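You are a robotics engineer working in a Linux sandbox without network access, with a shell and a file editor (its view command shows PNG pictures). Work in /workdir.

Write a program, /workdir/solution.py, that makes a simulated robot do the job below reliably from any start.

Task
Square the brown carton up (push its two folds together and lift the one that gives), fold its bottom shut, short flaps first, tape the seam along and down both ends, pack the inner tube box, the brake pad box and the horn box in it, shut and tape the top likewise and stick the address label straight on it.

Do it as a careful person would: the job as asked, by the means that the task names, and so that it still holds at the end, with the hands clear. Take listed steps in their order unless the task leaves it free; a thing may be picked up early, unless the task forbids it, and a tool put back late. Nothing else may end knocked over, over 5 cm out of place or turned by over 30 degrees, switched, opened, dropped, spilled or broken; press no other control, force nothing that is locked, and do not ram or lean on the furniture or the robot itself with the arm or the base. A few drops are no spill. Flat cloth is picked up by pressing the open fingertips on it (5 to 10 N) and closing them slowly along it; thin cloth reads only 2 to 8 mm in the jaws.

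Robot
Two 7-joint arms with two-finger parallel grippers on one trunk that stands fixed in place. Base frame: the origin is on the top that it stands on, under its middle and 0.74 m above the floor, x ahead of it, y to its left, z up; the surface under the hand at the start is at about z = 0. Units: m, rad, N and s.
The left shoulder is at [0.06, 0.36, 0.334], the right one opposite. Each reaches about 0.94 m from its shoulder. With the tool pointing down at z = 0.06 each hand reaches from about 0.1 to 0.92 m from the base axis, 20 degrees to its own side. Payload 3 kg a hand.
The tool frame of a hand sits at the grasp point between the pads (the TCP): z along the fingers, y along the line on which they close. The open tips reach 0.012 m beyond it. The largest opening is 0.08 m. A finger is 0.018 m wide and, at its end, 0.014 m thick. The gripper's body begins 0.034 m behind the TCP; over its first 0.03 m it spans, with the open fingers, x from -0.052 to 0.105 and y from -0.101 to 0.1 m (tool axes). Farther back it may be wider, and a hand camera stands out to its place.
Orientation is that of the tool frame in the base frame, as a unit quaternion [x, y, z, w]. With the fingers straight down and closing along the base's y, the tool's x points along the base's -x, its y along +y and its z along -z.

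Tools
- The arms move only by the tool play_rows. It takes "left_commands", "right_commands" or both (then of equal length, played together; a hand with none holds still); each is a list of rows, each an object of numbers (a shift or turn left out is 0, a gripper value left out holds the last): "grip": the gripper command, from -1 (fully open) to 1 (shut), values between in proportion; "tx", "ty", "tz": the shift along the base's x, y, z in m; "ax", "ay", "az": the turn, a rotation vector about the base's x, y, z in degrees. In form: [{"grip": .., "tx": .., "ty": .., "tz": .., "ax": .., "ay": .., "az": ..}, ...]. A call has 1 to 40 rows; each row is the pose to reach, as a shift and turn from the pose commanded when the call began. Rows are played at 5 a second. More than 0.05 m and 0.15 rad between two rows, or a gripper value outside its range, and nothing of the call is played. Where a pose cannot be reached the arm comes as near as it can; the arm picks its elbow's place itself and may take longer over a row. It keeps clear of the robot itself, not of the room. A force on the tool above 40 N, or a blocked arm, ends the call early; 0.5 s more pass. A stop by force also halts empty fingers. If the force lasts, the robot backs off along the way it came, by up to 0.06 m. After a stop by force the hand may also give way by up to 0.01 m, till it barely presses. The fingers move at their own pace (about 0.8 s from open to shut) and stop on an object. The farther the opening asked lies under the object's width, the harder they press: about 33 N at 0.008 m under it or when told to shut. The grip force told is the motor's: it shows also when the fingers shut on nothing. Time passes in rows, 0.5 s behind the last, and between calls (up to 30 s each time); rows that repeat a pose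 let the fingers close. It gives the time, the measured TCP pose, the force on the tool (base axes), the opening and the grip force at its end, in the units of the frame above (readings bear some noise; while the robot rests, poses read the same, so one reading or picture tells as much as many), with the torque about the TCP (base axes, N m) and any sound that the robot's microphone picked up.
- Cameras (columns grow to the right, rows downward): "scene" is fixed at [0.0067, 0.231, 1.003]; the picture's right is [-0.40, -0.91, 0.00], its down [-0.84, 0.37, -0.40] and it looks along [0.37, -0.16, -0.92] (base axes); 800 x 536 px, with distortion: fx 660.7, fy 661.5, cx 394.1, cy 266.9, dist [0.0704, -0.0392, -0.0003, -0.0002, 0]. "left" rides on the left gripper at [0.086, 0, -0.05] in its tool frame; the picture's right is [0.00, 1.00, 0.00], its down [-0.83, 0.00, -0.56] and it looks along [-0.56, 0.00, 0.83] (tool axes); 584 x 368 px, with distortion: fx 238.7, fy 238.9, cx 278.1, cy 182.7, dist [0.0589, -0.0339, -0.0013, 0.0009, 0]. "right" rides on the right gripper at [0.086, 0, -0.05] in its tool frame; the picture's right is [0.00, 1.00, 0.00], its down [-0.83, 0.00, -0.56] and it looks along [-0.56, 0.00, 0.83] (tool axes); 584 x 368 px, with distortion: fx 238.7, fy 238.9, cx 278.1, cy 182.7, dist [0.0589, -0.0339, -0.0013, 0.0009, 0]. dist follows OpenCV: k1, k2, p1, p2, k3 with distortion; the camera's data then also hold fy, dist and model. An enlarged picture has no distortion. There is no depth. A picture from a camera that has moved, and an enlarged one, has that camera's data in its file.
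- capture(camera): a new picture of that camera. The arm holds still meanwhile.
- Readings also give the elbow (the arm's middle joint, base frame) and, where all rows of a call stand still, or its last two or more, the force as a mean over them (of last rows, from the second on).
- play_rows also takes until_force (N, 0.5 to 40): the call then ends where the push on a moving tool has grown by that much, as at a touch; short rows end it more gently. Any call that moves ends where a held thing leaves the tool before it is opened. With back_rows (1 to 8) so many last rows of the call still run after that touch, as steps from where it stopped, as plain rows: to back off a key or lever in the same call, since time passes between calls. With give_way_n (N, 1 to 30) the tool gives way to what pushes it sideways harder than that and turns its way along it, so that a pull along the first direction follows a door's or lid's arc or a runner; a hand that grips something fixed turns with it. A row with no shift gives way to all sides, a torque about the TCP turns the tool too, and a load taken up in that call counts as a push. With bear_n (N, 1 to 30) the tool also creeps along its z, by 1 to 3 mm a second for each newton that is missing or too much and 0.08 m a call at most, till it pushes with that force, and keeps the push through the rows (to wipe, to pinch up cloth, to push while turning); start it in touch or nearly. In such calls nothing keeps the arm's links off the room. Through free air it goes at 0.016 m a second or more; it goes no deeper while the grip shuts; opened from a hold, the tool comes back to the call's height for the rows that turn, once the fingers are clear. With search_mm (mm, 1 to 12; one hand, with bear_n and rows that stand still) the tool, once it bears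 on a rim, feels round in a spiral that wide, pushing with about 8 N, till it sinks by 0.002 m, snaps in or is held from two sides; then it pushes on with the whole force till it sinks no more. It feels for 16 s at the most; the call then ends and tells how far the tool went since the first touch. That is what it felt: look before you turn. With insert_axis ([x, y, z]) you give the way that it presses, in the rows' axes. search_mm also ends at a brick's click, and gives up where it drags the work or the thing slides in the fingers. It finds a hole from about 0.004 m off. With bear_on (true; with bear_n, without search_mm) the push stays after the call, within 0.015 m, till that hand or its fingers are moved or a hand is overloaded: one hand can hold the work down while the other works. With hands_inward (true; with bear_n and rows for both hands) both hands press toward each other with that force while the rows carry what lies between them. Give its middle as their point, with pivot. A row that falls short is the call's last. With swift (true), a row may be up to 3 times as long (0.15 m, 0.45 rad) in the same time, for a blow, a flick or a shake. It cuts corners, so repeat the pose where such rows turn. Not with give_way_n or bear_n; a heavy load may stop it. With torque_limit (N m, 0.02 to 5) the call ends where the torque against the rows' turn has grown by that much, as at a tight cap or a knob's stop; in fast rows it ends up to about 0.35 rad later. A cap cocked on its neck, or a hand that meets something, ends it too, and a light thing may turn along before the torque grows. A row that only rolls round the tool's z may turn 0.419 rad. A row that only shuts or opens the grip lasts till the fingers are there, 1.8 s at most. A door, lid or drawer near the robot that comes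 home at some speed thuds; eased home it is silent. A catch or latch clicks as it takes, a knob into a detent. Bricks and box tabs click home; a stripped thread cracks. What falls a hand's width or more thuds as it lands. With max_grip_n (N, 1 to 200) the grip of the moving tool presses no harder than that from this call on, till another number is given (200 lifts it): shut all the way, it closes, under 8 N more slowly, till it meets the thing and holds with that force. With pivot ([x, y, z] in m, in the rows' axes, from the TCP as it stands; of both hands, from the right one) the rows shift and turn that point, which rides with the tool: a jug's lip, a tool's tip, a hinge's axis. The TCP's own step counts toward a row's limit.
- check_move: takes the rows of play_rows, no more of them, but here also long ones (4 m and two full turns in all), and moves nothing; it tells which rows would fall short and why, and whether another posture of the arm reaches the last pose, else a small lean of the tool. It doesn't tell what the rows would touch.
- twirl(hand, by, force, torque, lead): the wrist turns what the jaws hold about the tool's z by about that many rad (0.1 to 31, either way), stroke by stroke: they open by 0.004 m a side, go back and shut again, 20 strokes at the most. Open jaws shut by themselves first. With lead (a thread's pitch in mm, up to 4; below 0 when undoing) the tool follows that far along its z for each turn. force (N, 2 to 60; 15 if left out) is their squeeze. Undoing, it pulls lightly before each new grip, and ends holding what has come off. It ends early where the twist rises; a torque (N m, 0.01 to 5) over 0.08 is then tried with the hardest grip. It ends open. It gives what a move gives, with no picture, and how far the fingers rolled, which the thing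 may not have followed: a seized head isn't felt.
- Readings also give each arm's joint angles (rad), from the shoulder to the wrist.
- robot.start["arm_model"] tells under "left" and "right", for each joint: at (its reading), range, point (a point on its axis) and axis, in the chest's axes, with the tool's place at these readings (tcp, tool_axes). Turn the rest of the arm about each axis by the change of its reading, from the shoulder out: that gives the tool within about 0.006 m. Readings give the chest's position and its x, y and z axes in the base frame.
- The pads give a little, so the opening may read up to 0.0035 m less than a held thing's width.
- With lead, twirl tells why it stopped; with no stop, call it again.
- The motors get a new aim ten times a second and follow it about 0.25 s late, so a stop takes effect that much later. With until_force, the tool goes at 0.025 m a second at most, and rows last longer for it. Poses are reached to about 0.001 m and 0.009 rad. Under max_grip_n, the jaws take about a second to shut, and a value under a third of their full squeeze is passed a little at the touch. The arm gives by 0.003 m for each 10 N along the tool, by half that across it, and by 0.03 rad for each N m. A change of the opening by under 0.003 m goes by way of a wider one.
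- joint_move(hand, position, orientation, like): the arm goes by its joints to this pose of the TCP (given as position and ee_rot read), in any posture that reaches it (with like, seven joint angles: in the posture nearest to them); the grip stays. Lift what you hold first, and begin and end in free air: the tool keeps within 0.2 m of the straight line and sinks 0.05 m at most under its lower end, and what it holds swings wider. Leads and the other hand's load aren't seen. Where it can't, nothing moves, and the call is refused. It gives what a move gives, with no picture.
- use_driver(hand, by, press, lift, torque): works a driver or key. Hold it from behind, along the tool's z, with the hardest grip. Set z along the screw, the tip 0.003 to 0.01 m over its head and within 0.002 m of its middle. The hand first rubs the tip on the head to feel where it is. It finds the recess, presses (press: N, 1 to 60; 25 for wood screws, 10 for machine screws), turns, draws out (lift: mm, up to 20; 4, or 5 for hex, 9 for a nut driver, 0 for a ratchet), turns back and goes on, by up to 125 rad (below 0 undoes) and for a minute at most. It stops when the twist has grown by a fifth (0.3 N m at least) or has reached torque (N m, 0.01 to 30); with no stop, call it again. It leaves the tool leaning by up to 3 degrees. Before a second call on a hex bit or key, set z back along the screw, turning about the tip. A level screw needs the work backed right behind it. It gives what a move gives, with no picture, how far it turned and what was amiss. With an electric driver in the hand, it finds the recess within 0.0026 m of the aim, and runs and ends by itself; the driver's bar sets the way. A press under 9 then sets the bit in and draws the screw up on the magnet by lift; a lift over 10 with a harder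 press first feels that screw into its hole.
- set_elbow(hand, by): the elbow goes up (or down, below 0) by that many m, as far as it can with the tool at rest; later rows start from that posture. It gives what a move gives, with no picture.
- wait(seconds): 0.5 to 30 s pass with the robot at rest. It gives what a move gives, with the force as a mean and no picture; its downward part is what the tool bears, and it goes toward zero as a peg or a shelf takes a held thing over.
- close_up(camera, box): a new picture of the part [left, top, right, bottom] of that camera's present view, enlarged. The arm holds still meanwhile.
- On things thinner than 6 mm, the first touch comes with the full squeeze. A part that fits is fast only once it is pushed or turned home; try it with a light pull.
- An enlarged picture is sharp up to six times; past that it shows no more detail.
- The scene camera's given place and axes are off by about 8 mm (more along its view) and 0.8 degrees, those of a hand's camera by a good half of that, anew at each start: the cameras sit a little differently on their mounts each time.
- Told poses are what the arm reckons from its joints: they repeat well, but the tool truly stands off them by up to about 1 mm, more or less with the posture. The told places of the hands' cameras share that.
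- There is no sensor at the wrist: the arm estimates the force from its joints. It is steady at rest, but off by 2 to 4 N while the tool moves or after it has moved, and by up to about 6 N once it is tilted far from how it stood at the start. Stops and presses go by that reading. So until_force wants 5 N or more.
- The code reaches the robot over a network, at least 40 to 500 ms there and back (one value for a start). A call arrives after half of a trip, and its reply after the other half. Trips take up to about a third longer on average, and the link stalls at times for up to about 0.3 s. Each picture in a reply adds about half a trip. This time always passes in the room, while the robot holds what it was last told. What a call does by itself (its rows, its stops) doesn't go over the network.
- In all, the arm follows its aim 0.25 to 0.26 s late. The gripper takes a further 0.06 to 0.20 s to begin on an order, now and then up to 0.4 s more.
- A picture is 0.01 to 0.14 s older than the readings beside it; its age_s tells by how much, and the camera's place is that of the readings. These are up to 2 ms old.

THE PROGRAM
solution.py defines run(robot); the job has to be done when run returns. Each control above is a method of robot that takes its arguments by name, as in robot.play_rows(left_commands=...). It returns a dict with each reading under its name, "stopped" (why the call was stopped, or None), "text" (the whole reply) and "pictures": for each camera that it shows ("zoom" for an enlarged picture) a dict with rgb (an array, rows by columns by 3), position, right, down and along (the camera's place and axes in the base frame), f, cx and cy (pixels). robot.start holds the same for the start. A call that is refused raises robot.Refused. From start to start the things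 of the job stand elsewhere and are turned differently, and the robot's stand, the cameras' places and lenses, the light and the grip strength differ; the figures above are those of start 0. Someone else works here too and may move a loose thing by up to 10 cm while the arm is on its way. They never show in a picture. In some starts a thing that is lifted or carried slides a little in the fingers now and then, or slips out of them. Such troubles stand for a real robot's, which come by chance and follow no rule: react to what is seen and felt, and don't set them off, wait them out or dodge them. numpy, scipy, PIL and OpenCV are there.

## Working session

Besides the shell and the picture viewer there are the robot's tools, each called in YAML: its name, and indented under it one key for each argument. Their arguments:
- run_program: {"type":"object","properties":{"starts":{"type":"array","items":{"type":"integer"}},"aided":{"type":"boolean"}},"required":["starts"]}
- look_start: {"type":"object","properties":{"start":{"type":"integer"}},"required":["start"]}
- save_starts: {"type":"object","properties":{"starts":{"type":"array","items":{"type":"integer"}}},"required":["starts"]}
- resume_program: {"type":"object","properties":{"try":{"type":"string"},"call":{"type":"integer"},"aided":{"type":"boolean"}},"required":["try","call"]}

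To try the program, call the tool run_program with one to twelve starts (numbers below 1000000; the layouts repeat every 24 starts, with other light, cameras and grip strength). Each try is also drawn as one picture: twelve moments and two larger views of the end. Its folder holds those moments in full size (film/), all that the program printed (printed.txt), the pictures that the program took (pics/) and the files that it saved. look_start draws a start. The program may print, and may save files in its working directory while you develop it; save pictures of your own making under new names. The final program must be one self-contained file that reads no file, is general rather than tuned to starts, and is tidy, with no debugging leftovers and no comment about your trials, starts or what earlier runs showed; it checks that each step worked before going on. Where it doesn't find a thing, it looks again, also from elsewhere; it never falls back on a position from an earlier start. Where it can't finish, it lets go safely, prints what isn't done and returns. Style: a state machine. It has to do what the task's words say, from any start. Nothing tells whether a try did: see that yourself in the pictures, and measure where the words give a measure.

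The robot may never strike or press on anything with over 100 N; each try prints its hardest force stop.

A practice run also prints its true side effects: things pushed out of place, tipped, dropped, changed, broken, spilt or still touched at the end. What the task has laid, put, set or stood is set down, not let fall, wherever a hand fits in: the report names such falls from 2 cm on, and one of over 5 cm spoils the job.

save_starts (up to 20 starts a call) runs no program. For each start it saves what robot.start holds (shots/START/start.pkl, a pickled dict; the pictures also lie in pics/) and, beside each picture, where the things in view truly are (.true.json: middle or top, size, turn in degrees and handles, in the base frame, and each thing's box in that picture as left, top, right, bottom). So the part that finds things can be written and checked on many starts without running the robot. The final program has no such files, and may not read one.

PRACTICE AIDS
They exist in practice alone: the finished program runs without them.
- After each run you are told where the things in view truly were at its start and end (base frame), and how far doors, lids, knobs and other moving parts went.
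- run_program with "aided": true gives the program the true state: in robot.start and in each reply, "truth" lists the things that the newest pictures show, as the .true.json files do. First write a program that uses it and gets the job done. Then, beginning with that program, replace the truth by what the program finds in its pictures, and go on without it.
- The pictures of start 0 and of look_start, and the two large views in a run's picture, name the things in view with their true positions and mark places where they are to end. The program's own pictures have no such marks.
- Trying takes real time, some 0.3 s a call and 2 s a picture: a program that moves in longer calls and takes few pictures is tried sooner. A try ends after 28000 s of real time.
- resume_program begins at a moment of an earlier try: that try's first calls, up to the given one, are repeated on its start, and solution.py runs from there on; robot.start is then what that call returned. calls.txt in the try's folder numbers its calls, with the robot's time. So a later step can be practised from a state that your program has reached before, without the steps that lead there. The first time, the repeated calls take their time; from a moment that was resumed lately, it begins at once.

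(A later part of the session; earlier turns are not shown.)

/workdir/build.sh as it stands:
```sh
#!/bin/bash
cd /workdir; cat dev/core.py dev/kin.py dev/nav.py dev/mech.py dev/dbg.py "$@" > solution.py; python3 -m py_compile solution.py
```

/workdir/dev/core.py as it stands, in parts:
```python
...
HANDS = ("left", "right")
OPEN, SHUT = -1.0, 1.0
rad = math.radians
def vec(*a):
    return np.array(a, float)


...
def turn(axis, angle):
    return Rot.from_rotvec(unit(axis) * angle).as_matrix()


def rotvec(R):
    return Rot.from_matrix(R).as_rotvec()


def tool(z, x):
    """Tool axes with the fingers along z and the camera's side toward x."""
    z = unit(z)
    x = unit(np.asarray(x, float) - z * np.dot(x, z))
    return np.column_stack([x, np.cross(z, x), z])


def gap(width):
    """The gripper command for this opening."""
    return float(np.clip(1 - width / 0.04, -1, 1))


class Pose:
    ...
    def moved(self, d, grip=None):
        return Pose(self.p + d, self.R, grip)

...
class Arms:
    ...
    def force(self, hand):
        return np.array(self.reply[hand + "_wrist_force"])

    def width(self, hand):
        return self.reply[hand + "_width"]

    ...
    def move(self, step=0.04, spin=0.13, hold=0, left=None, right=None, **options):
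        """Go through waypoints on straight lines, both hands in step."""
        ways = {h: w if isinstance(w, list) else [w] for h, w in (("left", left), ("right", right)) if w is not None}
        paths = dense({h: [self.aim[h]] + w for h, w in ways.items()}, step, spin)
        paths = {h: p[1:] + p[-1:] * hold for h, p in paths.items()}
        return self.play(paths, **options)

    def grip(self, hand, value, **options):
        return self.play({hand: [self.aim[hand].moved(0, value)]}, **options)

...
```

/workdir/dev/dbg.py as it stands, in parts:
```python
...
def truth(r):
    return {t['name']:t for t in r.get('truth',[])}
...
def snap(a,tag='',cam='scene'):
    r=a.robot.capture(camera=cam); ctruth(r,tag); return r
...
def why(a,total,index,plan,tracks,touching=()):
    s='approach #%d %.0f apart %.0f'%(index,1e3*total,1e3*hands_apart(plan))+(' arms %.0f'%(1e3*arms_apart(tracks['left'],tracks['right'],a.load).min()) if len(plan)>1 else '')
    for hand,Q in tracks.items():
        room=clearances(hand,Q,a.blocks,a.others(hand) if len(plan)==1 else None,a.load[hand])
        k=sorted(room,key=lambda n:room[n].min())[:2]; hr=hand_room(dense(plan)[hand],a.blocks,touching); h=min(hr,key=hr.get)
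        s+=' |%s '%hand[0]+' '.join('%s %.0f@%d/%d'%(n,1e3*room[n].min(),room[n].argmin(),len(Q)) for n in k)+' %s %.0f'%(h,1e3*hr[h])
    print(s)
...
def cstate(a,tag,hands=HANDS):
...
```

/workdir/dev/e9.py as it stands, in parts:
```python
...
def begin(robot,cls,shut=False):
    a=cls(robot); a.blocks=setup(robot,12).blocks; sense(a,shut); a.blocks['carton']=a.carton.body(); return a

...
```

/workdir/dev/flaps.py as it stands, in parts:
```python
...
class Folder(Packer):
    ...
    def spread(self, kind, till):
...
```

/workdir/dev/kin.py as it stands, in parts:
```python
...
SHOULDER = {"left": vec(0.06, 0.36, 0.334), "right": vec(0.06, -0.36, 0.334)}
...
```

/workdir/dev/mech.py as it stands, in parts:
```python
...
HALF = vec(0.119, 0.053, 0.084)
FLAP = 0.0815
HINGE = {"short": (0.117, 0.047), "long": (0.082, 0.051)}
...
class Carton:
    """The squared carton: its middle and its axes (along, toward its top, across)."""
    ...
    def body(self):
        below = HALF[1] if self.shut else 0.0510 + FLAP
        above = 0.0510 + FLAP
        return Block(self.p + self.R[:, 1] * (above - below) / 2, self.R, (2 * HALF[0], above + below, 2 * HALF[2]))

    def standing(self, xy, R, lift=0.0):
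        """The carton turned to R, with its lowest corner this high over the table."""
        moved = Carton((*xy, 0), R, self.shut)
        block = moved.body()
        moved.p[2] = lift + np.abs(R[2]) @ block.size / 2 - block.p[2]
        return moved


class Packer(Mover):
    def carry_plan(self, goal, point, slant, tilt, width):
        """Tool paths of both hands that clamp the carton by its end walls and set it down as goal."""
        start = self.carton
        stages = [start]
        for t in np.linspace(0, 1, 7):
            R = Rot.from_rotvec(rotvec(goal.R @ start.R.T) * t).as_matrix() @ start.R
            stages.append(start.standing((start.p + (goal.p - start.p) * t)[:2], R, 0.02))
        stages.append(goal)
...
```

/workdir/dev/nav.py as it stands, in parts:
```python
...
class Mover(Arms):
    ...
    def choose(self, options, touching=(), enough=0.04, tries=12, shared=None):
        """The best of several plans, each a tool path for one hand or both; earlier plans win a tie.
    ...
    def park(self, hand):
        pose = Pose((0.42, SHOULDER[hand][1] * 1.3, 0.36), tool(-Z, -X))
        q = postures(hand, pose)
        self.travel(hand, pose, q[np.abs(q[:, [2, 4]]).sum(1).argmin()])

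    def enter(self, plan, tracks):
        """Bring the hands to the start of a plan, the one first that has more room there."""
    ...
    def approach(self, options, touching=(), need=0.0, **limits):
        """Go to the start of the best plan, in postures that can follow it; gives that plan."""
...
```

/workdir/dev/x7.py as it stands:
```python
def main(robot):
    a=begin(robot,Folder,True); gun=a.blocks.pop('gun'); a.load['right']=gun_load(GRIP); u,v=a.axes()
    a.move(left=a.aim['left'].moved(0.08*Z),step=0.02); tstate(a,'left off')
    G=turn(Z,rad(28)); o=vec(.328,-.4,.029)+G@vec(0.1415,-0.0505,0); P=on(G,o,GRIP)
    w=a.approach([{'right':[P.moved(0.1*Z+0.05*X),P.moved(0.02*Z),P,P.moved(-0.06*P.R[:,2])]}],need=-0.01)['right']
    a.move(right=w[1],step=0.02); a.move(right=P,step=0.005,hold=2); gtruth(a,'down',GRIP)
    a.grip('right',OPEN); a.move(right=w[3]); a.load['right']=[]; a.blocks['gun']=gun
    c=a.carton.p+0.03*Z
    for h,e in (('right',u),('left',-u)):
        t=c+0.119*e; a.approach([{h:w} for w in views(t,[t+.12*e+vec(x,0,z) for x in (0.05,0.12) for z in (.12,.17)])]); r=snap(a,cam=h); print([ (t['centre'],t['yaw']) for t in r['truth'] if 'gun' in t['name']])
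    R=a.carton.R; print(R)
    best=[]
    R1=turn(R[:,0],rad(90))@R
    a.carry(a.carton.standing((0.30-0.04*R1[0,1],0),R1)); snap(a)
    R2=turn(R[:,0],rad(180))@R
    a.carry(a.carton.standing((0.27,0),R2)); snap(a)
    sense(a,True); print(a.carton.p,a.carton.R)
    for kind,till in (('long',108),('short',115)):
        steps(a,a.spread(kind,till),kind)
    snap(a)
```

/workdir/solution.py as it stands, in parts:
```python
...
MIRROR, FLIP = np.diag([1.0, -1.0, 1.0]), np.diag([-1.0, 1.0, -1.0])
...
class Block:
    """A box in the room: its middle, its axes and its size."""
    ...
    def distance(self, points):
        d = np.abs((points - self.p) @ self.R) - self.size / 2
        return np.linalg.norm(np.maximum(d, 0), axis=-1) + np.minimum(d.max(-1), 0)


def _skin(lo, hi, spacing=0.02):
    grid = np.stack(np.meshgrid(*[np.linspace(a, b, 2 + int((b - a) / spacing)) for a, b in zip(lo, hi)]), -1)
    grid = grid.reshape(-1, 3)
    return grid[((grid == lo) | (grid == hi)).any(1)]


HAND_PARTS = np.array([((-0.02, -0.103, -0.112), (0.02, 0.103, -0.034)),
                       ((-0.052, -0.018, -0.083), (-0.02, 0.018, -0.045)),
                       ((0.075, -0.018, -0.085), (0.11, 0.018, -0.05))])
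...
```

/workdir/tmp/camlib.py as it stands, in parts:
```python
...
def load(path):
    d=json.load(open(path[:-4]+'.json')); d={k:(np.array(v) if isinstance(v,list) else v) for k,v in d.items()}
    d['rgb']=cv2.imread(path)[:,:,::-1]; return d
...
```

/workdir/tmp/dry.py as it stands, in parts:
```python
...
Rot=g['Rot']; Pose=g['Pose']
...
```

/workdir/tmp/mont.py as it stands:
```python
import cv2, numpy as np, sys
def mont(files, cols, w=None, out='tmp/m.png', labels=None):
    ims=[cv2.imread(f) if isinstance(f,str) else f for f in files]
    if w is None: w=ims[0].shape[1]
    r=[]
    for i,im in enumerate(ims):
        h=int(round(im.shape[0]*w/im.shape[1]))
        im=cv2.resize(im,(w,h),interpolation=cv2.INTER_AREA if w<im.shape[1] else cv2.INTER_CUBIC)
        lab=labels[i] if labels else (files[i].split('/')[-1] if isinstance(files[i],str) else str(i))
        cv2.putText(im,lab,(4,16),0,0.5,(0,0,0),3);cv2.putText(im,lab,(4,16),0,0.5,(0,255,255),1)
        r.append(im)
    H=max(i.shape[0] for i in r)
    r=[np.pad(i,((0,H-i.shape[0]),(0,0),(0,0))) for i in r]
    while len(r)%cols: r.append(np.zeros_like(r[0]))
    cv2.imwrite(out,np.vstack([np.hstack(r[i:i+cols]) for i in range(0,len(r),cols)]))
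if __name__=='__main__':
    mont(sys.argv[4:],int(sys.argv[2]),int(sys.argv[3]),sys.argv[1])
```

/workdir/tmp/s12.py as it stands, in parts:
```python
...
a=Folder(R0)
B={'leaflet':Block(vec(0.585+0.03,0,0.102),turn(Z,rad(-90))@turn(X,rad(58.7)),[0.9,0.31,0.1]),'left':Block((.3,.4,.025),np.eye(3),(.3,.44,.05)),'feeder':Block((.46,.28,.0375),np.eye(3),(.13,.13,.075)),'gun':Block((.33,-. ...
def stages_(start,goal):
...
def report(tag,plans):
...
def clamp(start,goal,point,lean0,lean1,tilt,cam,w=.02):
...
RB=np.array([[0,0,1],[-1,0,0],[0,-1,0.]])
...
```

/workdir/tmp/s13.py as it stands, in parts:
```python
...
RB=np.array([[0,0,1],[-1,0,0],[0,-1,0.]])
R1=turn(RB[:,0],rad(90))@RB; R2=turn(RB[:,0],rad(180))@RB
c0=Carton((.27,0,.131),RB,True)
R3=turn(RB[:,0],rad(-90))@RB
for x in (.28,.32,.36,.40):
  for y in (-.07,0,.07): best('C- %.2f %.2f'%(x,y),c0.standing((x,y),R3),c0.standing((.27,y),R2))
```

```bash
cd /workdir; python3 - <<'E'
s=open('/workdir/tmp/s12.py').read()
s=s[:s.index("R3=turn")].replace("(.3,.4,.025)","(.3,.42,.025)")+'''
R1=turn(RB[:,0],rad(90))@RB
for x0,x1 in ((.27,.30),(.27,.32),(.27,.345),(.25,.32)):
  for sweep in (90,75):
    c0=Carton((x0,0,.131),RB,True); c1=c0.standing((x1,0),R1); o=[]
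    for (cam,tilt),l0,e,h in itertools.product(((-1,68),(-1,80)),(90,80,70),(.05,),(-.03,-.015)):
        p,d=clamp(c0,c1,vec(0,h,e),l0,l0-sweep,rad(tilt),cam)
        if d<.002: continue
        a.blocks=dict(B); o.append((a.choose([p])[0],'t%d l%d h%.3f d%.0f'%(tilt,l0,h,1e3*d),p))
    o.sort(key=lambda e:-e[0]); report('B %.2f %.2f sw%d'%(x0,x1,sweep),[e[1:] for e in o[:3]])
'''
open('/workdir/tmp/s14.py','w').write(s)
E
time python3 tmp/s14.py
```

```text
B 0.27 0.30 sw90 t80 l80 h-0.030 d11:  -5 r leaflet@2 | t68 l70 h-0.015 d6:  -6 r joints@22 | t80 l70 h-0.015 d5:  -9 r joints@22
B 0.27 0.30 sw75 t80 l70 h-0.015 d4:  10 l joints@18 | t80 l70 h-0.030 d7:   4 l joints@18 | t68 l80 h-0.030 d5:   4 l joints@18
B 0.27 0.32 sw90 t68 l70 h-0.015 d6:   5 r joints@22 | t80 l70 h-0.015 d5:   0 l joints@22 | t68 l80 h-0.015 d8:  -0 r leaflet@2
B 0.27 0.32 sw75 t80 l70 h-0.015 d4:  19 r leaflet@2 | t80 l70 h-0.030 d7:  12 r joints@18 | t68 l70 h-0.015 d5:   8 l joints@18
B 0.27 0.34 sw90 t68 l70 h-0.015 d6:  17 r joints@22 | t80 l70 h-0.015 d5:  12 r joints@22 | t68 l70 h-0.030 d8:   9 r joints@17
B 0.27 0.34 sw75 t80 l70 h-0.030 d7:  24 r joints@18 | t68 l70 h-0.015 d5:  21 r joints@18 | t80 l70 h-0.015 d4:  19 l leaflet@2
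B 0.25 0.32 sw90 t80 l80 h-0.030 d11:   6 l joints@22 | t80 l80 h-0.015 d8:   4 r leaflet@2 | t68 l70 h-0.015 d6:   2 r joints@22
B 0.25 0.32 sw75 t80 l70 h-0.015 d4:  18 r joints@18 | t68 l80 h-0.015 d5:  14 r @ gun | t68 l80 h-0.030 d5:  13 l joints@18
real	0m17.650s
user	0m16.610s
sys	0m1.054s
```

```bash
cd /workdir
python3 - <<'E'
s=open('/workdir/dev/mech.py').read()
s=s[:s.index('class Packer')].rstrip()+'''

    def at(self, local):
        return self.p + self.R @ local

    def rolled(self, way, angle):
        """The carton tipped by angle degrees toward way, over its lowest edge on that side."""
        block = self.body()
        edge = block.p * (1, 1, 0) + way * (np.abs(way @ block.R) @ block.size / 2)
        R = turn(np.cross(Z, way), rad(angle))
        return Carton(edge + R @ (self.p - edge), R @ self.R, self.shut)

    def between(self, goal, count, lift):
        """Stages from here to goal, both included, with the lowest corner this high over the table."""
        spin = rotvec(goal.R @ self.R.T)
        return [self.standing((self.p + (goal.p - self.p) * t)[:2], Rot.from_rotvec(spin * t).as_matrix() @ self.R, lift)
                for t in np.linspace(0, 1, count)]


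class Packer(Mover):
    def carry_plan(self, start, goal, lean, tilt, reach):
        """Paths of both hands that clamp the end walls and give the carton a quarter turn.

        The hands turn only a part of the way; it rolls through the rest on the table, between the fingertips.
        """
        point = (start.R[2] + goal.R[2]) * (0, *reach)
        back = -goal.R @ start.R[2]
        landing = [goal.rolled(back, angle) for angle in (25, 17, 8, 0)]
        air = start.between(landing[0], 5, 0.015)
        up = start.R.T @ turn(np.cross(Z, start.R @ goal.R[2]), rad(lean)) @ Z
        plan = {}
        for hand in HANDS:
            out = X * np.sign(start.R[1, 0] * SHOULDER[hand][1])
            R = tool(-out * math.cos(rad(tilt)) - up * math.sin(rad(tilt)), -up)
            poses = []
            for stage, turned in zip([start] + air + landing, [start] + air + landing[:1] * 4):
                axes = turned.R @ R
                poses.append(Pose(stage.at(point + (HALF[0] - 0.003) * out) - axes @ vec(-0.009, 0, 0.012), axes, SHUT))
            first, last = poses[0].moved(start.R @ out * 0.02, SHUT), poses[-1].moved(goal.R @ out * 0.015, SHUT)
            plan[hand] = [first.moved(0.06 * Z, SHUT), first] + poses + [last, last.moved(0.06 * Z, SHUT)]
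        return plan

    def carry(self, goals, leans):
        start = self.carton
        options = [(goal, self.carry_plan(start, goal, lean, tilt, (h, 0.05)))
                   for goal in goals for lean in leans for tilt in (70, 80) for h in (0.025, 0.015)]
        for hand in HANDS:
            self.grip(hand, SHUT)
        del self.blocks["carton"]
        plans = [plan for _, plan in options]
        room, plan, tracks = self.choose(plans, tries=20, enough=0.024)
        why(self, room, plans.index(plan), plan, tracks)
        self.blocks["carton"] = start.body()
        self.enter(plan, tracks)
        part = lambda a, b: {h: w[a:b] for h, w in plan.items()}
        self.move(**part(1, 2), hold=2); cstate(self, 'near')
        self.move(**part(2, 3), step=0.006, hold=3); cstate(self, 'clamp')
        self.move(**part(3, 4), step=0.01, hold=2); cstate(self, 'lift')
        self.move(**part(4, -6), step=0.02, spin=0.08, hold=2); cstate(self, 'turned'); snap(self)
        self.move(**part(-6, -5), step=0.006, hold=2); cstate(self, 'down')
        self.move(**part(-5, -2), step=0.008, hold=2); cstate(self, 'rolled')
        self.move(**part(-2, -1), step=0.006); cstate(self, 'off')
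        self.move(**part(-1, None))
        self.carton = options[plans.index(plan)][0]
        self.blocks["carton"] = self.carton.body()

    def tip_plan(self, hand, goal, lean, along, camera):
        """The path of a hand that takes the upper long flap between its fingers and tips the carton upright."""
        start = self.carton
        up = np.round(start.R[2])
        point = vec(along, HINGE["long"][1] + FLAP - 0.018, 0) + HINGE["long"][0] * up
        R = tool(-Y, camera * X)
        slack = 90 - lean
        rolling = [start.rolled(-start.R[:, 1], slack * t) for t in np.linspace(0, 1, 5)]
        axes = rolling[-1].R @ R
        first = Pose(start.at(point), axes, gap(0.06))
        poses = [first.moved(0.04 * start.R[:, 1] + 0.05 * Z, gap(0.06)), first.moved(0.04 * start.R[:, 1], gap(0.06)), first]
        poses += [Pose(stage.at(point), axes, gap(0.01 + 0.036 * math.sin(rad(slack * (1 - k / 4)))))
                  for k, stage in enumerate(rolling)]
        poses += [Pose(stage.at(point), stage.R @ R, SHUT) for stage in rolling[-1].between(goal, 5, 0.0)]
        return {hand: poses + [poses[-1].moved(0, gap(0.03)), poses[-1].moved(0.07 * Z, gap(0.03))]}
'''
open('/workdir/dev/mech.py','w').write(s)
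s=open('/workdir/dev/x7.py').read()
s=s[:s.index("    R=a.carton.R;")]+'''    R=np.array([[0,0,1],[-1,0,0],[0,-1,0.]]); a.carton.R=Rot.from_rotvec(rotvec(a.carton.R@R.T)*Z).as_matrix()@R
    R1=turn(R[:,0],rad(90))@R
    a.carry([a.carton.standing((x,0),R1) for x in (.29,.31)],(70,80,60)); snap(a)
    R2=turn(R[:,0],rad(180))@R; goal=a.carton.standing((0.27,0),R2)
    opts=[a.tip_plan(h,goal,45,0,c) for h in HANDS for c in (1,-1)]
    b=a.blocks.pop('carton'); room,plan,tracks=a.choose(opts); why(a,room,opts.index(plan),plan,tracks); a.blocks['carton']=b
    a.enter(plan,tracks); (h,w),=plan.items()
    for i in range(1,len(w)):
        a.move(**{h:w[i]},step=0.012,spin=0.06,hold=2); cstate(a,'tip%d w%.3f'%(i,a.width(h)),[h])
        if i in (3,7,10): snap(a)
    snap(a); print('goal',goal.p)
'''
open('/workdir/dev/x7.py','w').write(s)
E
./build.sh dev/flaps.py dev/e9.py dev/x7.py; time python3 tmp/dry.py 12 runs/034_start12 -1 | cut -c1-230 | grep -v 'Fl=\|t=\|^ C'
```

```text
    heard snap
approach #0 16 apart 1000 |r joints 16@6/7 other arm 23@4/7 hand at table 60
approach #0 40 apart 1000 |r joints 73@0/1 self 79@0/1 hand at carton 55
[([0.282, -0.216, 0.275], 89.0)]
approach #0 40 apart 1000 |l joints 57@0/1 self 68@0/1 hand at carton 54
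[([0.282, -0.216, 0.275], 89.0)]
approach #14 24 apart 167 arms 102 |l joints 24@22/24 self 62@21/24 hand at feeder 22 |r self 25@13/24 joints 27@21/24 hand at table 73
approach #2 -6 apart 1000 |r other arm -6@23/25 self 47@12/25 hand at leaflet 26
goal [0.27  0.    0.053]
real	0m3.316s
user	0m3.075s
sys	0m0.291s
```

```bash
cd /workdir; sed -i "s/^    R2=turn(R\[:,0\],rad(180))@R; goal/    a.park('left'); R2=turn(R[:,0],rad(180))@R; goal/" dev/x7.py; ./build.sh dev/flaps.py dev/e9.py dev/x7.py; python3 tmp/dry.py 12 runs/034_start12 -1 | cut -c1-230 | grep -v 'Fl=\|t=\|^ C' | tail -3
```

```text
approach #14 24 apart 167 arms 102 |l joints 24@22/24 self 62@21/24 hand at feeder 22 |r self 25@13/24 joints 27@21/24 hand at table 73
approach #2 40 apart 1000 |r self 52@14/25 joints 54@21/25 hand at leaflet 26
goal [0.27  0.    0.053]
```

resume_program:
  try: "034_start12"
  call: 191
  aided: true

```text
start 12: the program ran to its end; ended at 474 s after 52 calls; force stops 0; side effects: none; picture: runs/035_start12/film.png
truly, at the start (base frame, m): brown carton middle [0.371, 0.019, 0.002], turned -94.0 degrees; inner tube box middle [0.284, 0.276, 0.025], turned 4.0 degrees; brown carton inside top [0.327, 0.022, 0.084], turned -94.0 degrees; brake pad box middle [0.227, 0.378, 0.015], turned -121.0 degrees; horn box middle [0.392, 0.42, 0.023], turned -157.0 degrees; address label middle [0.499, 0.243, 0.075], turned -87.0 degrees; carton leaflet middle [0.634, -0.075, 0.133], turned -89.0 degrees; brown carton front top flap middle [0.462, 0.014, 0.002], turned to 0.0 degrees (shut 90.0, open 0.0); brown carton left top flap middle [0.461, 0.049, 0.008], turned to 0.0 degrees (shut 90.0, open 0.0); brown carton back top flap middle [0.452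, -0.146, 0.011], turned to 0.0 degrees (shut 90.0, open 0.0); brown carton left wall middle [0.373, 0.054, 0.008], turned to 2.0 degrees (shut 90.0, open 0.0); brown carton back wall middle [0.361, -0.14, 0.011], turned to 178.0 degrees (shut 90.0, open 0.0); label feeder middle [0.525, 0.244, 0.038], turned -87.0 degrees; brown carton left bottom flap middle [0.286, 0.06, 0.008], turned to 0.0 degrees (shut 90.0, open 0.0); brown carton front bottom flap middle [0.28, 0.025, 0.002], turned to 0.0 degrees (shut 90.0, open 0.0); brown carton back bottom flap middle [0.27, -0.134, 0.011], turned to 0.0 degrees (shut 90.0, open 0.0)
truly, at the end (base frame, m): brown carton middle [0.353, 0.005, 0.052], turned -90.0 degrees; inner tube box middle [0.284, 0.276, 0.025], turned 4.0 degrees; brown carton inside top [0.271, 0.006, 0.008], turned -90.0 degrees; brake pad box middle [0.227, 0.378, 0.015], turned -121.0 degrees; horn box middle [0.392, 0.42, 0.023], turned -157.0 degrees; address label middle [0.499, 0.243, 0.075], turned -87.0 degrees; brown carton back top flap middle [0.189, 0.0, 0.144], turned to -0.2 degrees (shut 90.0, open 0.0); brown carton right top flap middle [0.271, -0.114, 0.14], turned to -0.0 degrees (shut 90.0, open 0.0); brown carton left top flap middle [0.271, 0.12, 0.14], turned to 0.0 degrees (shut 90.0, open 0.0); brown carton back wall middle [0.189, 0.0, 0.052], turned to 92.3 degrees (shut 90.0, open 0.0); brown carton front top flap middle [0.352, 0.006, 0.144], turned to 1.2 degrees (shut 90.0, open 0.0); brown carton right wall middle [0.27, -0.114, 0.052], turned to 87.7 degrees (shut 90.0, open 0.0); brown carton left wall middle [0.271, 0.12, 0.052], turned to 87.7 degrees (shut 90.0, open 0.0); brown carton back bottom flap middle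 [0.23, 0.0, 0.002], turned to 90.0 degrees (shut 90.0, open 0.0); brown carton right bottom flap middle [0.269, -0.073, 0.006], turned to 89.8 degrees (shut 90.0, open 0.0); brown carton left bottom flap middle [0.273, 0.079, 0.006], turned to 89.8 degrees (shut 90.0, open 0.0)
truly, parts that move: brown carton front top flap turns from 90 (shut) to 0 (open) degrees: 0 at the start, 0 to 1.2 on the way, 1.2 at the end; brown carton left top flap turns from 90 (shut) to 0 (open) degrees: 0 at the start, 0 to 0 on the way, 0 at the end; brown carton back top flap turns from 90 (shut) to 0 (open) degrees: 0 at the start, -0.4 to 2.8 on the way, -0.2 at the end; brown carton left wall turns from 90 (shut) to 0 (open) degrees: 2 at the start, 2 to 87.8 on the way, 87.7 at the end; brown carton back wall turns from 90 (shut) to 0 (open) degrees: 178 at the start, 92.2 to 178 on the way, 92.3 at the end; brown carton left bottom flap turns from 90 (shut) to 0 (open) degrees: 0 at the start, 0 to 90 on the way, 89.8 at the end; brown carton front bottom flap turns from 90 (shut) to 0 (open) degrees: 0 at the start, 0 to 90.3 on the way, 90.1 at the end; brown carton back bottom flap turns from 90 (shut) to 0 (open) degrees: 0 at the start, 0 to 90.3 on the way, 90 at the end
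l=88 bB=90 fB=90 lB=90 rB=90 
 C[0.343, 0.005, 0.068] yaw-90.0 tilt16 sz[0.23, 0.101, 0.004] lw=87 rw=87 lBf=89 rBf=89 ltf=0 rtf=0 bBf=90 bw=92 fBf=90 btf=0
down t=427 Fl=[0 5 0] Fr=[ 2 -4 0] c=[361  2 130] yaw-89.7 up+2:21 al=88 bB=90 fB=90 lB=90 rB=90 
rolled t=431 Fl=[0 3 2] Fr=[ 1 -4 -1] c=[311  2 84] yaw-90.3 up+2:0 al=88 bB=90 fB=90 lB=90 rB=90 
off t=433 Fl=[ 0 -1 1] Fr=[2 2 0] c=[311  2 84] yaw-90.4 up+2:0 al=88 bB=90 fB=90 lB=90 rB=90 
 C[0.311, 0.005, 0.002] yaw-90.0 tilt0 sz[0.23, 0.101, 0.004] lw=87 rw=87 lBf=89 rBf=89 bw=92 bBf=90 rtf=0 ltf=0 btf=0 fBf=90
approach #2 40 apart 1000 |r self 52@14/25 joints 54@21/25 hand at leaflet 26
tip1 w0.060 t=447 Fr=[ 0 3 -1] c=[311  2 84] yaw-90.4 up+2:0 al=88 bB=90 lB=90 rB=90 
tip2 w0.060 t=449 Fr=[0 2 0] c=[311  2 84] yaw-90.4 up+2:0 al=88 bB=90 fB=90 lB=90 rB=90 
tip3 w0.035 t=451 Fr=[-1 2 0] c=[311  2 84] yaw-90.4 up+2:0 al=88 bB=90 fB=90 lB=90 rB=90 
 C[0.311, 0.005, 0.002] yaw-90.0 tilt0 sz[0.23, 0.101, 0.004] btf=0 bw=92 rtf=0 ltf=0 bBf=90 rw=87 lw=87 rBf=89 lBf=89 fBf=90
tip4 w0.030 t=453 Fr=[ 1 2 -1] c=[298  2 91] yaw-90.4 up+2:9 al=88 bB=90 fB=90 lB=90 rB=90 
tip5 w0.024 t=455 Fr=[ 1 4 -2] c=[281  2 96] yaw-91.0 up+2:21 al=88 bB=90 fB=90 lB=90 rB=90 
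tip6 w0.017 t=457 Fr=[1 2 0] c=[264  2 98] yaw-91.5 up+2:34 al=88 bB=90 fB=90 lB=90 rB=90 
tip7 w0.009 t=459 Fr=[ 0 3 -2] c=[244  3 92] yaw-92.0 up+1:40 al=88 bB=90 fB=90 lB=90 rB=90 
 C[0.307, 0.004, 0.04] yaw-92.0 tilt50 sz[0.23, 0.101, 0.004] btf=0 bw=92 rtf=0 ltf=0 ftf=1 bBf=90 rw=87 lw=87 rBf=89 lBf=89 fBf=90
tip8 w0.003 t=461 Fr=[ 1 4 -1] c=[236  4 95] yaw-90.9 up+1:42 al=88 bB=90 bT=3 fB=90 lB=90 rB=90 
tip9 w0.003 t=463 Fr=[-1 2 0] c=[242  3 88] yaw-91.1 up+1:33 al=88 bB=90 fB=90 lB=90 rB=90 
tip10 w0.003 t=465 Fr=[ 0 0 -1] c=[253  4 78] yaw-90.4 up+1:21 al=88 bB=90 bT=2 fB=90 lB=90 rB=90 
 C[0.33, 0.006, 0.049] yaw-90.0 tilt69 sz[0.23, 0.101, 0.004] btf=1 bw=92 rtf=0 ltf=0 ftf=1 bBf=90 rw=87 lw=87 rBf=89 lBf=89 fBf=90
tip11 w0.003 t=467 Fr=[1 0 0] c=[262  4 66] yaw-90.1 up+1:9 al=88 bB=90 bT=2 fB=90 lB=90 rB=90 
tip12 w0.003 t=469 Fr=[ 0 -4 14] c=[271  3 52] yaw-90.2 up+1:0 al=88 bB=90 fB=90 lB=90 rB=90 
tip13 w0.030 t=471 Fr=[ 0 -1 0] c=[271  3 52] yaw-90.2 up+1:0 al=88 bB=90 fB=90 lB=90 rB=90 
tip14 w0.030 t=474 Fr=[2 0 1] c=[271  3 52] yaw-90.2 up+1:0 al=88 bB=90 fB=90 lB=90 rB=90 
 C[0.353, 0.005, 0.052] yaw-90.0 tilt90 sz[0.23, 0.101, 0.004] btf=0 rtf=0 ltf=0 bw=92 ftf=1 rw=87 lw=87 bBf=90 rBf=89 lBf=89 fBf=90
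goal [0.27  0.    0.053]
```

```bash
cd /workdir; head -16 runs/035_start12/printed.txt | cut -c1-170; tail -1 runs/035_start12/calls.txt; ls runs/035_start12/pics/*.png | head -4;  python3 tmp/mont.py tmp/m.png 2 700 runs/035_start12/pics/*_right.png runs/035_start12/pics/*_left.png
```

```text
sense t=377 c=[280  4 131] yaw-89.4 up-1:0 al=88 bB=90 fB=90 lB=90 rB=90 
left off t=379 Fl=[-2 -1 0] Fr=[-1 4 -6] c=[279  4 132] yaw-89.3 up-1:0 al=88 bB=90 fB=90 lB=90 rB=90 
approach #0 16 apart 1000 |r joints 16@6/7 other arm 24@4/7 hand at table 60
down t=386 F=[0.2, 3.0, 10.6] M=[0.0, 0.03, 0.09] w=0.0000 gf=16 off(gun mm)=[ 14. -12. -29.] stopped in row 1 (right hand): the held thing left the tool; the commanded p
approach #0 40 apart 1000 |r joints 73@0/1 self 79@0/1 hand at carton 55
 C[0.198, 0.006, 0.132] yaw-89.0 tilt90 sz[0.23, 0.101, 0.004] lBf=89 rw=87 fBf=90 bBf=90 rBf=89 lw=87 rtf=0 bw=92 ltf=0 ftf=0
[]
approach #0 40 apart 1000 |l joints 57@0/1 self 68@0/1 hand at carton 54
 C[0.198, 0.006, 0.132] yaw-89.0 tilt90 sz[0.23, 0.101, 0.004] rw=87 lw=87 rBf=89 lBf=89 rtf=0 ltf=0 bBf=90 bw=92 fBf=90 btf=0
[]
approach #14 24 apart 167 arms 102 |l joints 24@22/24 self 62@21/24 hand at feeder 22 |r self 25@13/24 joints 27@21/24 hand at table 73
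near t=417 Fl=[0 0 0] Fr=[ 0 4 -1] c=[279  4 132] yaw-89.3 up-1:0 al=88 bB=90 fB=90 lB=90 rB=90 
clamp t=419 Fl=[1 6 1] Fr=[ 0 -3 -2] c=[280  5 132] yaw-89.0 up-1:0 al=88 bB=90 fB=90 lB=90 rB=90 
lift t=420 Fl=[ 1 6 -2] Fr=[ 1 -4 -2] c=[283  6 141] yaw-89.1 up-1:7 al=88 bB=90 fB=90 lB=90 rB=90 
turned t=425 Fl=[-1 7 1] Fr=[ 3 -6 1] c=[366  2 146] yaw-89.7 up+2:16 al=88 bB=90 fB=90 lB=90 rB=90 
 C[0.343, 0.005, 0.068] yaw-90.0 tilt16 sz[0.23, 0.101, 0.004] lw=87 rw=87 lBf=89 rBf=89 ltf=0 rtf=0 bBf=90 bw=92 fBf=90 btf=0
243 473.8 s capture
runs/035_start12/pics/238_right.png
runs/035_start12/pics/239_scene.png
runs/035_start12/pics/249_right.png
runs/035_start12/pics/253_left.png
```

View /workdir/tmp/m.png

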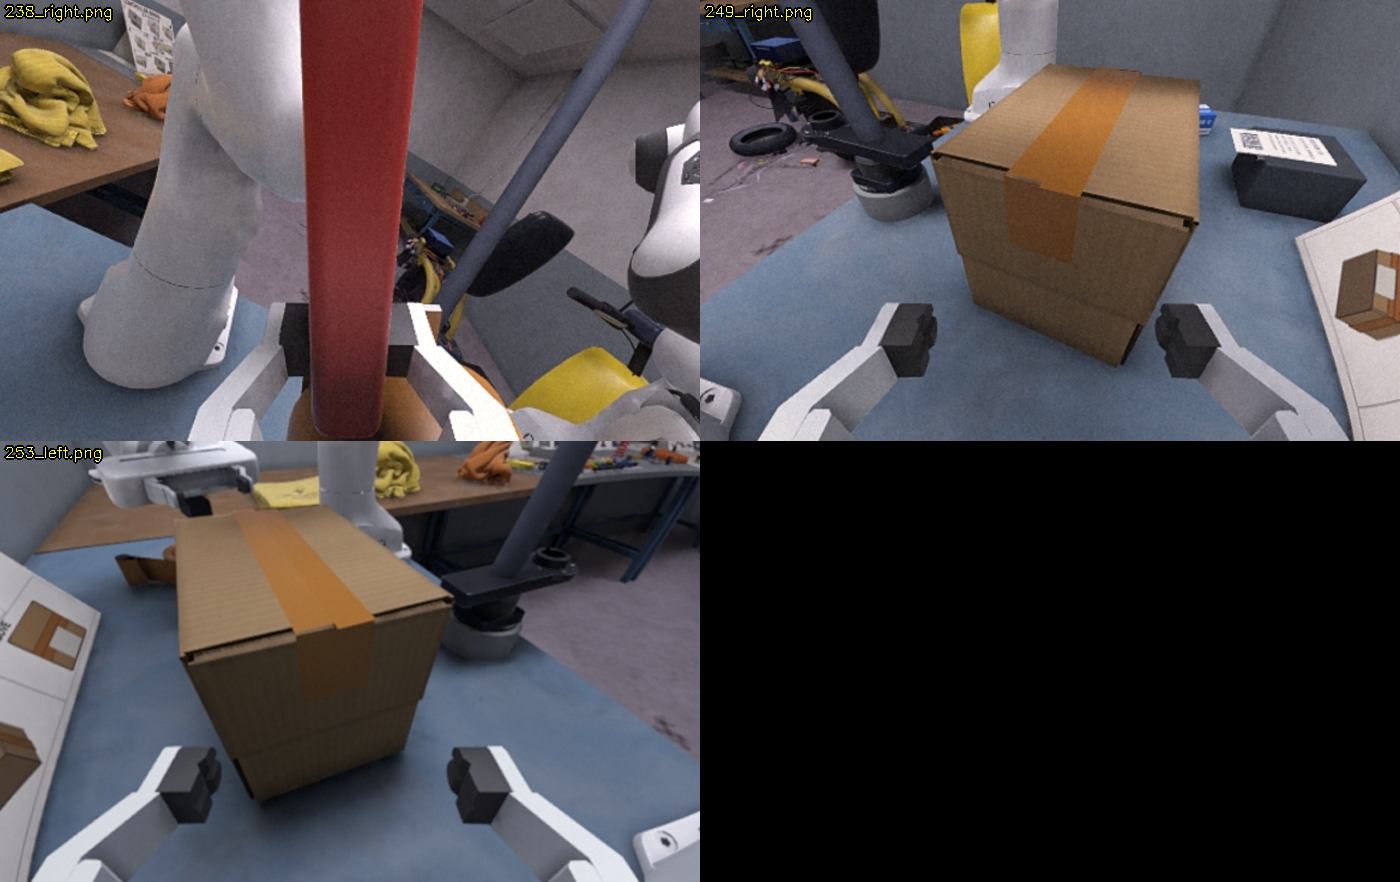

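```bash
cd /workdir; cat > tmp/lg.py <<'E'
import pickle,sys,numpy as np
np.set_printoptions(precision=3,suppress=True,linewidth=200)
L=pickle.load(open('/workdir/runs/%s/log.pkl'%sys.argv[1],'rb')); h=sys.argv[4] if len(sys.argv)>4 else 'right'
for i,(n,k,r) in list(enumerate(L))[int(sys.argv[2]):int(sys.argv[3])]:
    if h+'_position' not in r: continue
    g=[(t['centre'],t['yaw'],t.get('tilt')) for t in r.get('truth',[]) if len(sys.argv)>5 and sys.argv[5] in t['name']]
    print(i,n,k.get('hand',''),'t%.1f'%r['clock'],np.array(r[h+'_position']),'F',r[h+'_wrist_force'],'M',r[h+'_moment'],'w',r[h+'_width'],r[h+'_grip_force'],r.get('heard',''),(r['stopped'] or '')[:250],g)
E
python3 tmp/lg.py 035_start12 1 11 right gun
```

```text
2 play_rows  t378.8 [ 0.284 -0.253  0.306] F [-0.8, 4.5, -6.5] M [-0.03, 0.26, 0.64] w 0.022 32.1   [([0.282, -0.216, 0.275], 89.0, 90)]
3 joint_move right t381.1 [ 0.335 -0.331  0.223] F [0.4, 3.8, -4.9] M [-0.36, 0.52, 0.31] w 0.022 31.9   [([0.372, -0.301, 0.214], 21.0, 44)]
4 joint_move right t383.5 [ 0.346 -0.436  0.131] F [0.0, 0.6, -4.2] M [-0.32, 0.38, 0.14] w 0.0219 31.4   [([0.377, -0.4, 0.129], 28.0, 0)]
5 play_rows  t385.2 [ 0.297 -0.439  0.058] F [1.7, -0.4, 22.9] M [-0.18, -0.02, 0.22] w 0.0 15.6   [([0.349, -0.405, 0.033], 26.0, 6)]
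6 play_rows  t386.2 [ 0.298 -0.438  0.06 ] F [0.2, 3.0, 10.6] M [0.0, 0.03, 0.09] w 0.0 15.9  stopped in row 1 (right hand): the held thing left the tool; the commanded pose is now the measured one [([0.348, -0.406, 0.029], 26.0, 0)]
7 play_rows  t388.3 [ 0.297 -0.438  0.06 ] F [0.2, 0.8, 1.2] M [-0.06, 0.11, 0.1] w 0.08 0.1   [([0.349, -0.409, 0.029], 27.0, 0)]
8 play_rows  t389.3 [ 0.306 -0.431  0.087] F [0.0, -0.4, -0.6] M [0.03, 0.12, 0.13] w 0.08 0.1   [([0.349, -0.409, 0.029], 27.0, 0)]
9 joint_move right t391.0 [ 0.37  -0.373  0.154] F [0.1, 1.8, -0.6] M [-0.24, 0.08, 0.16] w 0.08 0.1   [([0.349, -0.409, 0.029], 27.0, 0)]
10 joint_move right t393.7 [ 0.318 -0.201  0.189] F [-0.9, 3.7, -2.1] M [0.09, 0.18, 0.11] w 0.08 0.1   [([0.349, -0.409, 0.029], 27.0, 0)]
```

```bash
cd /workdir
cat > tmp/s15.py <<'E'
import sys,pickle,time
exec(open('/workdir/solution.py').read())
from scipy.optimize import differential_evolution as de
def shell(ls,ll):
    B={}
    for n,out,h,z,w,ang in (('s-',-X,.117,.1,.153,ls),('s+',X,.117,.1,.153,ls),('l-',-Y,.082,.104,.232,ll),('l+',Y,.082,.104,.232,ll)):
        t=np.cross(Z,out); B['wall'+n]=Block(out*h+Z*z/2,np.column_stack([t,out,Z]),(w+.01,.004,z))
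        d=Z*math.cos(rad(ang))+out*math.sin(rad(ang)); B['flap'+n]=Block(out*h+Z*z+d*FLAP/2,np.column_stack([t,np.cross(d,t),d]),(w,.004,FLAP))
    return B
SK=np.concatenate([_skin(lo,hi,.008) for lo,hi in HAND_PARTS]+[[(.047*math.cos(a),.047*math.sin(a),z) for a in np.arange(0,6.3,.3) for z in (-.112,-.13,-.15)]])
def fingers(w):
    f=np.array([(x,w/2+y,z) for x in (-.01,.01) for y,z in ((0,.012),(.014,.012),(.014,0),(.018,-.01),(.026,-.025),(.026,-.034))]); return np.concatenate([f,f@MIRROR])
def evalp(p,size,B,floor,lift,verbose=False):
    s,lat,roll,pitch,off=p; L,W,H=size
    Rb=turn(Y,-rad(roll))   # box axes: x along seam (W), y lateral (L)
    c=vec(s,lat,0); c[2]=floor+lift+np.abs(Rb[2])@vec(W,L,H)/2
    R=Rb@turn(X,rad(pitch))@tool(-Z,Y); tcp=c+Rb@vec(0,off,H/2-.006)
    box=c+_skin(-vec(W,L,H)/2,vec(W,L,H)/2,.01)@Rb.T
    parts={'hand':tcp+SK@R.T,'fing':tcp+fingers(W+.008)@R.T,'box':box}; out={}
    for k,P in parts.items():
        P=np.concatenate([P+Z*d for d in (0,.015,.03,.05,.08)])
        for n,b in B.items(): out[k+'/'+n]=b.distance(P).min()+(.004 if 'flap' in n or n.startswith('B') else 0)
    if verbose:
        print(np.round(p,3),' '.join('%s %.0f'%(k,1e3*out[k]) for k in sorted(out,key=out.get)[:5]),'fall %.0f'%(1e3*(c[2]-floor-H/2)))
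        e=c+Rb@vec(-np.sign(roll)*W/2,0,-H/2); return Block((e[0]+np.sign(roll)*W/2 if abs(roll)>.1 else s,lat,floor+H/2),np.eye(3),(W,L,H))
    return min(out.values())
B=shell(55,55)
for name,size,floor,bounds in (('tube',(.105,.052,.05),.008,[(-.06,-.05),(-.02,.02),(-25,-10),(0,25),(-.01,.01)]),('brake',(.07,.046,.03),.004,[(-.002,.012),(-.04,.04),(0,1e-3),(15,35),(-.01,.01)]),('horn',(.075,.055,.045),.008,[(.03,.07),(-.04,.04),(10,25),(0,25),(-.015,.015)])):
    r=de(lambda p:-evalp(p,size,B,floor,.006),bounds,popsize=8,maxiter=25,seed=0,polish=False)
    b=evalp(r.x,size,B,floor,.006,True); B['B'+name]=b; print(name,b.p)
E
time python3 tmp/s15.py
```

```text
[ -0.053   0.009 -24.744  23.14    0.01 ] box/walll+ 19 hand/walll- 19 hand/flaps- 19 hand/flapl+ 20 hand/walls- 21 fall 15
tube [-0.066  0.009  0.033]
[ 0.008  0.035  0.    15.006  0.005] fing/Btube 2 hand/flapl+ 2 hand/walls+ 4 hand/Btube 8 hand/flaps+ 8 fall 6
brake [0.008 0.035 0.019]
[ 0.057 -0.027 17.394  5.461  0.009] hand/flaps+ 5 box/Bbrake 5 hand/walll- 5 hand/Btube 5 hand/flapl+ 5 fall 13
horn [ 0.065 -0.027  0.03 ]
real	0m15.464s
user	0m15.496s
sys	0m0.084s
```

```bash
cd /workdir; python3 - <<'E'
s=open('/workdir/tmp/s15.py').read()
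s=s[:s.index("B=shell(55")].replace("H/2-.006","H/2-.003")+'''
T,K,N=(.105,.052,.05),(.07,.046,.03),(.075,.055,.045)
def seq(tag,items):
  B=shell(58,58); print(tag)
  for name,size,floor,lift,bounds in items:
    r=de(lambda p:-evalp(p,size,B,floor,lift),bounds,popsize=8,maxiter=25,seed=0,polish=False)
    b=evalp(r.x,size,B,floor,lift,True); B['B'+name]=b; print('   ',name,b.p)
t=('tube',T,.008,.006,[(-.062,-.06),(-.02,.02),(-25,-10),(0,25),(-.005,.005)])
seq('row',[t,('brake',K,.004,.012,[(-.002,.012),(-.04,.04),(-5,5),(10,30),(-.01,.01)]),('horn',N,.008,.008,[(.03,.075),(-.04,.04),(10,25),(0,25),(-.01,.01)])])
seq('horn mid',[t,('brake',K,.008,.008,[(.055,.075),(-.04,.04),(10,30),(0,30),(-.01,.01)]),('horn',N,.004,.012,[(-.01,.015),(-.04,.04),(-5,10),(0,25),(-.01,.01)])])
seq('stack',[('tube',T,.008,.006,[(-.022,-.02),(-.015,-.012),(-12,-5),(0,25),(-.005,.005)]),('brake',K,.058,.004,[(-.012,-.008),(-.035,-.03),(0,1e-3),(0,30),(-.01,.01)]),('horn',N,.008,.008,[(.04,.075),(-.04,.04),(0,25),(-25,30),(-.015,.015)])])
'''
open('/workdir/tmp/s16.py','w').write(s)
E
time python3 tmp/s16.py
```

```text
row
[ -0.06    0.007 -24.965  18.375   0.004] fing/walls- 18 hand/flapl+ 19 hand/walll- 19 box/walll+ 20 box/walls- 21 fall 15
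    tube [-0.073  0.007  0.033]
[ 0.005  0.005  2.444 14.733 -0.006] hand/walls+ 9 hand/flapl+ 9 fing/Btube 9 hand/walll- 10 hand/walll+ 12 fall 13
    brake [0.005 0.005 0.019]
[ 0.058 -0.009 16.63   5.992 -0.005] fing/Bbrake 9 hand/walll- 9 hand/flaps+ 9 box/Bbrake 9 hand/flapl+ 9 fall 15
    horn [ 0.066 -0.009  0.03 ]
horn mid
[ -0.06    0.007 -24.965  18.375   0.004] fing/walls- 18 hand/flapl+ 19 hand/walll- 19 box/walll+ 20 box/walls- 21 fall 15
    tube [-0.073  0.007  0.033]
[ 0.075  0.027 24.24  10.498  0.001] hand/flapl+ 2 fing/walls+ 2 hand/flaps+ 2 hand/walls+ 3 hand/Btube 4 fall 16
    brake [0.083 0.027 0.023]
[ 0.014 -0.012  9.834  8.9    0.004] fing/Btube 12 hand/walls+ 13 hand/walll- 13 hand/flapl+ 13 hand/walls- 14 fall 16
    horn [ 0.018 -0.012  0.026]
stack
[ -0.022  -0.012 -10.848   8.338   0.005] hand/walll- 14 hand/flapl+ 14 hand/walls- 15 box/walll- 15 hand/flaps- 17 fall 10
    tube [-0.027 -0.012  0.033]
[-0.012 -0.032  0.    10.378 -0.005] box/Btube 8 hand/flapl- 11 box/walll- 13 box/flapl- 18 hand/walls- 19 fall 4
    brake [-0.012 -0.032  0.073]
[ 0.056  0.037 17.461 19.856  0.007] hand/flaps+ 6 box/walll+ 6 hand/Btube 6 fing/Btube 6 hand/flapl+ 6 fall 15
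    horn [0.064 0.037 0.03 ]
real	0m39.168s
user	0m39.277s
sys	0m0.068s
```

```bash
cd /workdir
cat > dev/pack.py <<'E'


# Each box: its size, and how it goes in: along and across the seam, its roll, the hand's pitch, the height of its middle.
BOXES = {"inner tube box": ((0.105, 0.052, 0.05), (-0.06, 0.007, -25, 18, 0.047)),
         "brake pad box": ((0.07, 0.046, 0.03), (0.005, 0.005, 2, 15, 0.032)),
         "horn box": ((0.075, 0.055, 0.045), (0.058, -0.009, 17, 6, 0.045))}


class Filler(Folder):
    def pick_options(self, name):
        box, pitch = self.blocks[name], BOXES[name][1][3]
        options = []
        for hand, sign in itertools.product(HANDS, (1, -1)):
            x = box.R[:, 0] * sign
            grasp = Pose(box.p + Z * (box.size[2] / 2 - 0.003), lean(-x, pitch, x), OPEN)
            options.append({hand: [grasp.moved(0.08 * Z, OPEN), grasp, grasp.moved(0.13 * Z, OPEN)]})
        return options

    def drop_options(self, name, hand):
        size, (along, across, roll, pitch, height) = BOXES[name]
        u, v = self.axes()
        options = []
        for x in (v, -v):
            roll_R = turn(np.cross(u, Z), rad(roll))
            middle = self.carton.p * (1, 1, 0) + along * u + across * x + height * Z
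            pose = Pose(middle + roll_R @ Z * (size[2] / 2 - 0.003), roll_R @ lean(-x, pitch, x))
            options.append({hand: [pose.moved(0.17 * Z), pose.moved(0.05 * Z), pose]})
        return options
E
cat > dev/x8.py <<'E'
def btruth(a,tag):
    print(tag,[(n[:4],t['centre'],t['yaw'],t.get('tilt')) for n,t in truth(a.reply).items() if n.endswith('box')])
def main(robot):
    a=begin(robot,Filler,True); b=a.blocks
    for n,k in zip(BOXES,('tube','brake','horn')): b[n]=b.pop(k)
    R=np.round(a.carton.R); a.carton.R=Rot.from_rotvec(rotvec(a.carton.R@R.T)*Z).as_matrix()@R; a.carton.p[2]=.053
    for h in HANDS: a.grip(h,SHUT)
    for kind,till in (('long',106),('short',120)):
        w=a.spread(kind,till); a.move(**{h:p[1] for h,p in w.items()},step=.02)
        a.move(**{h:p[2:9] for h,p in w.items()},step=.008,hold=2); cstate(a,kind)
        a.move(**{h:p[9:] for h,p in w.items()},step=.012,hold=2); cstate(a,'after')
        b['carton']=Block(a.carton.p+.035*Z,turn(Z,rad(-90)),(.38,.31,.176))
    snap(a); a.park('right')
    for name in BOXES:
        opts=[o for o in a.pick_options(name) if 'left' in o]
        w=a.approach(opts,touching=[name],need=-.01)['left']; a.grip('left',OPEN)
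        a.move(left=w[1],step=.02,hold=1); a.grip('left',SHUT); a.move(left=w[2].moved(0),step=.025); print(name,a.width('left'),a.force('left'))
        del b[name]; a.load['left']=[(x,0,.022,.036) for x in (-.025,.025)]
        whole=b.pop('carton'); opts=a.drop_options(name,'left'); room,plan,tracks=a.choose(opts); why(a,room,opts.index(plan),plan,tracks); b['carton']=whole
        a.enter(plan,tracks); w=plan['left']
        a.move(left=w[1],step=.025); a.move(left=w[2],step=.01,hold=2); cstate(a,'in',['left']); btruth(a,'')
        a.grip('left',gap(a.width('left')+.01)); a.move(left=w[1],step=.01); a.move(left=w[0]); a.load['left']=[]
        r=snap(a,cam='left'); a.reply['truth']=r['truth']; cstate(a,'out',[]); btruth(a,'')
E
./build.sh dev/flaps.py dev/pack.py dev/e9.py dev/x8.py; python3 tmp/dry.py 12 runs/035_start12 -1 | cut -c1-230 | grep -v 'Fl=\|t=\|^ C\|^ \['
```

```text
approach #11 0 apart 0 arms 11 |l self 38@0/14 joints 126@2/14 hand at leaflet 63 |r pole 20@9/14 self 25@1/14 hand at carton 76
approach #7 7 apart 22 arms 36 |l joints 7@7/14 self 25@4/14 hand at carton 51 |r joints 8@10/14 self 25@11/14 hand at carton 50
approach #1 -60 apart 1000 |l joints 10@4/7 carton 39@2/7 hand at carton -20
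CRASH Trouble('it is out of reach') [('main', 914), ('approach', 523)]
```

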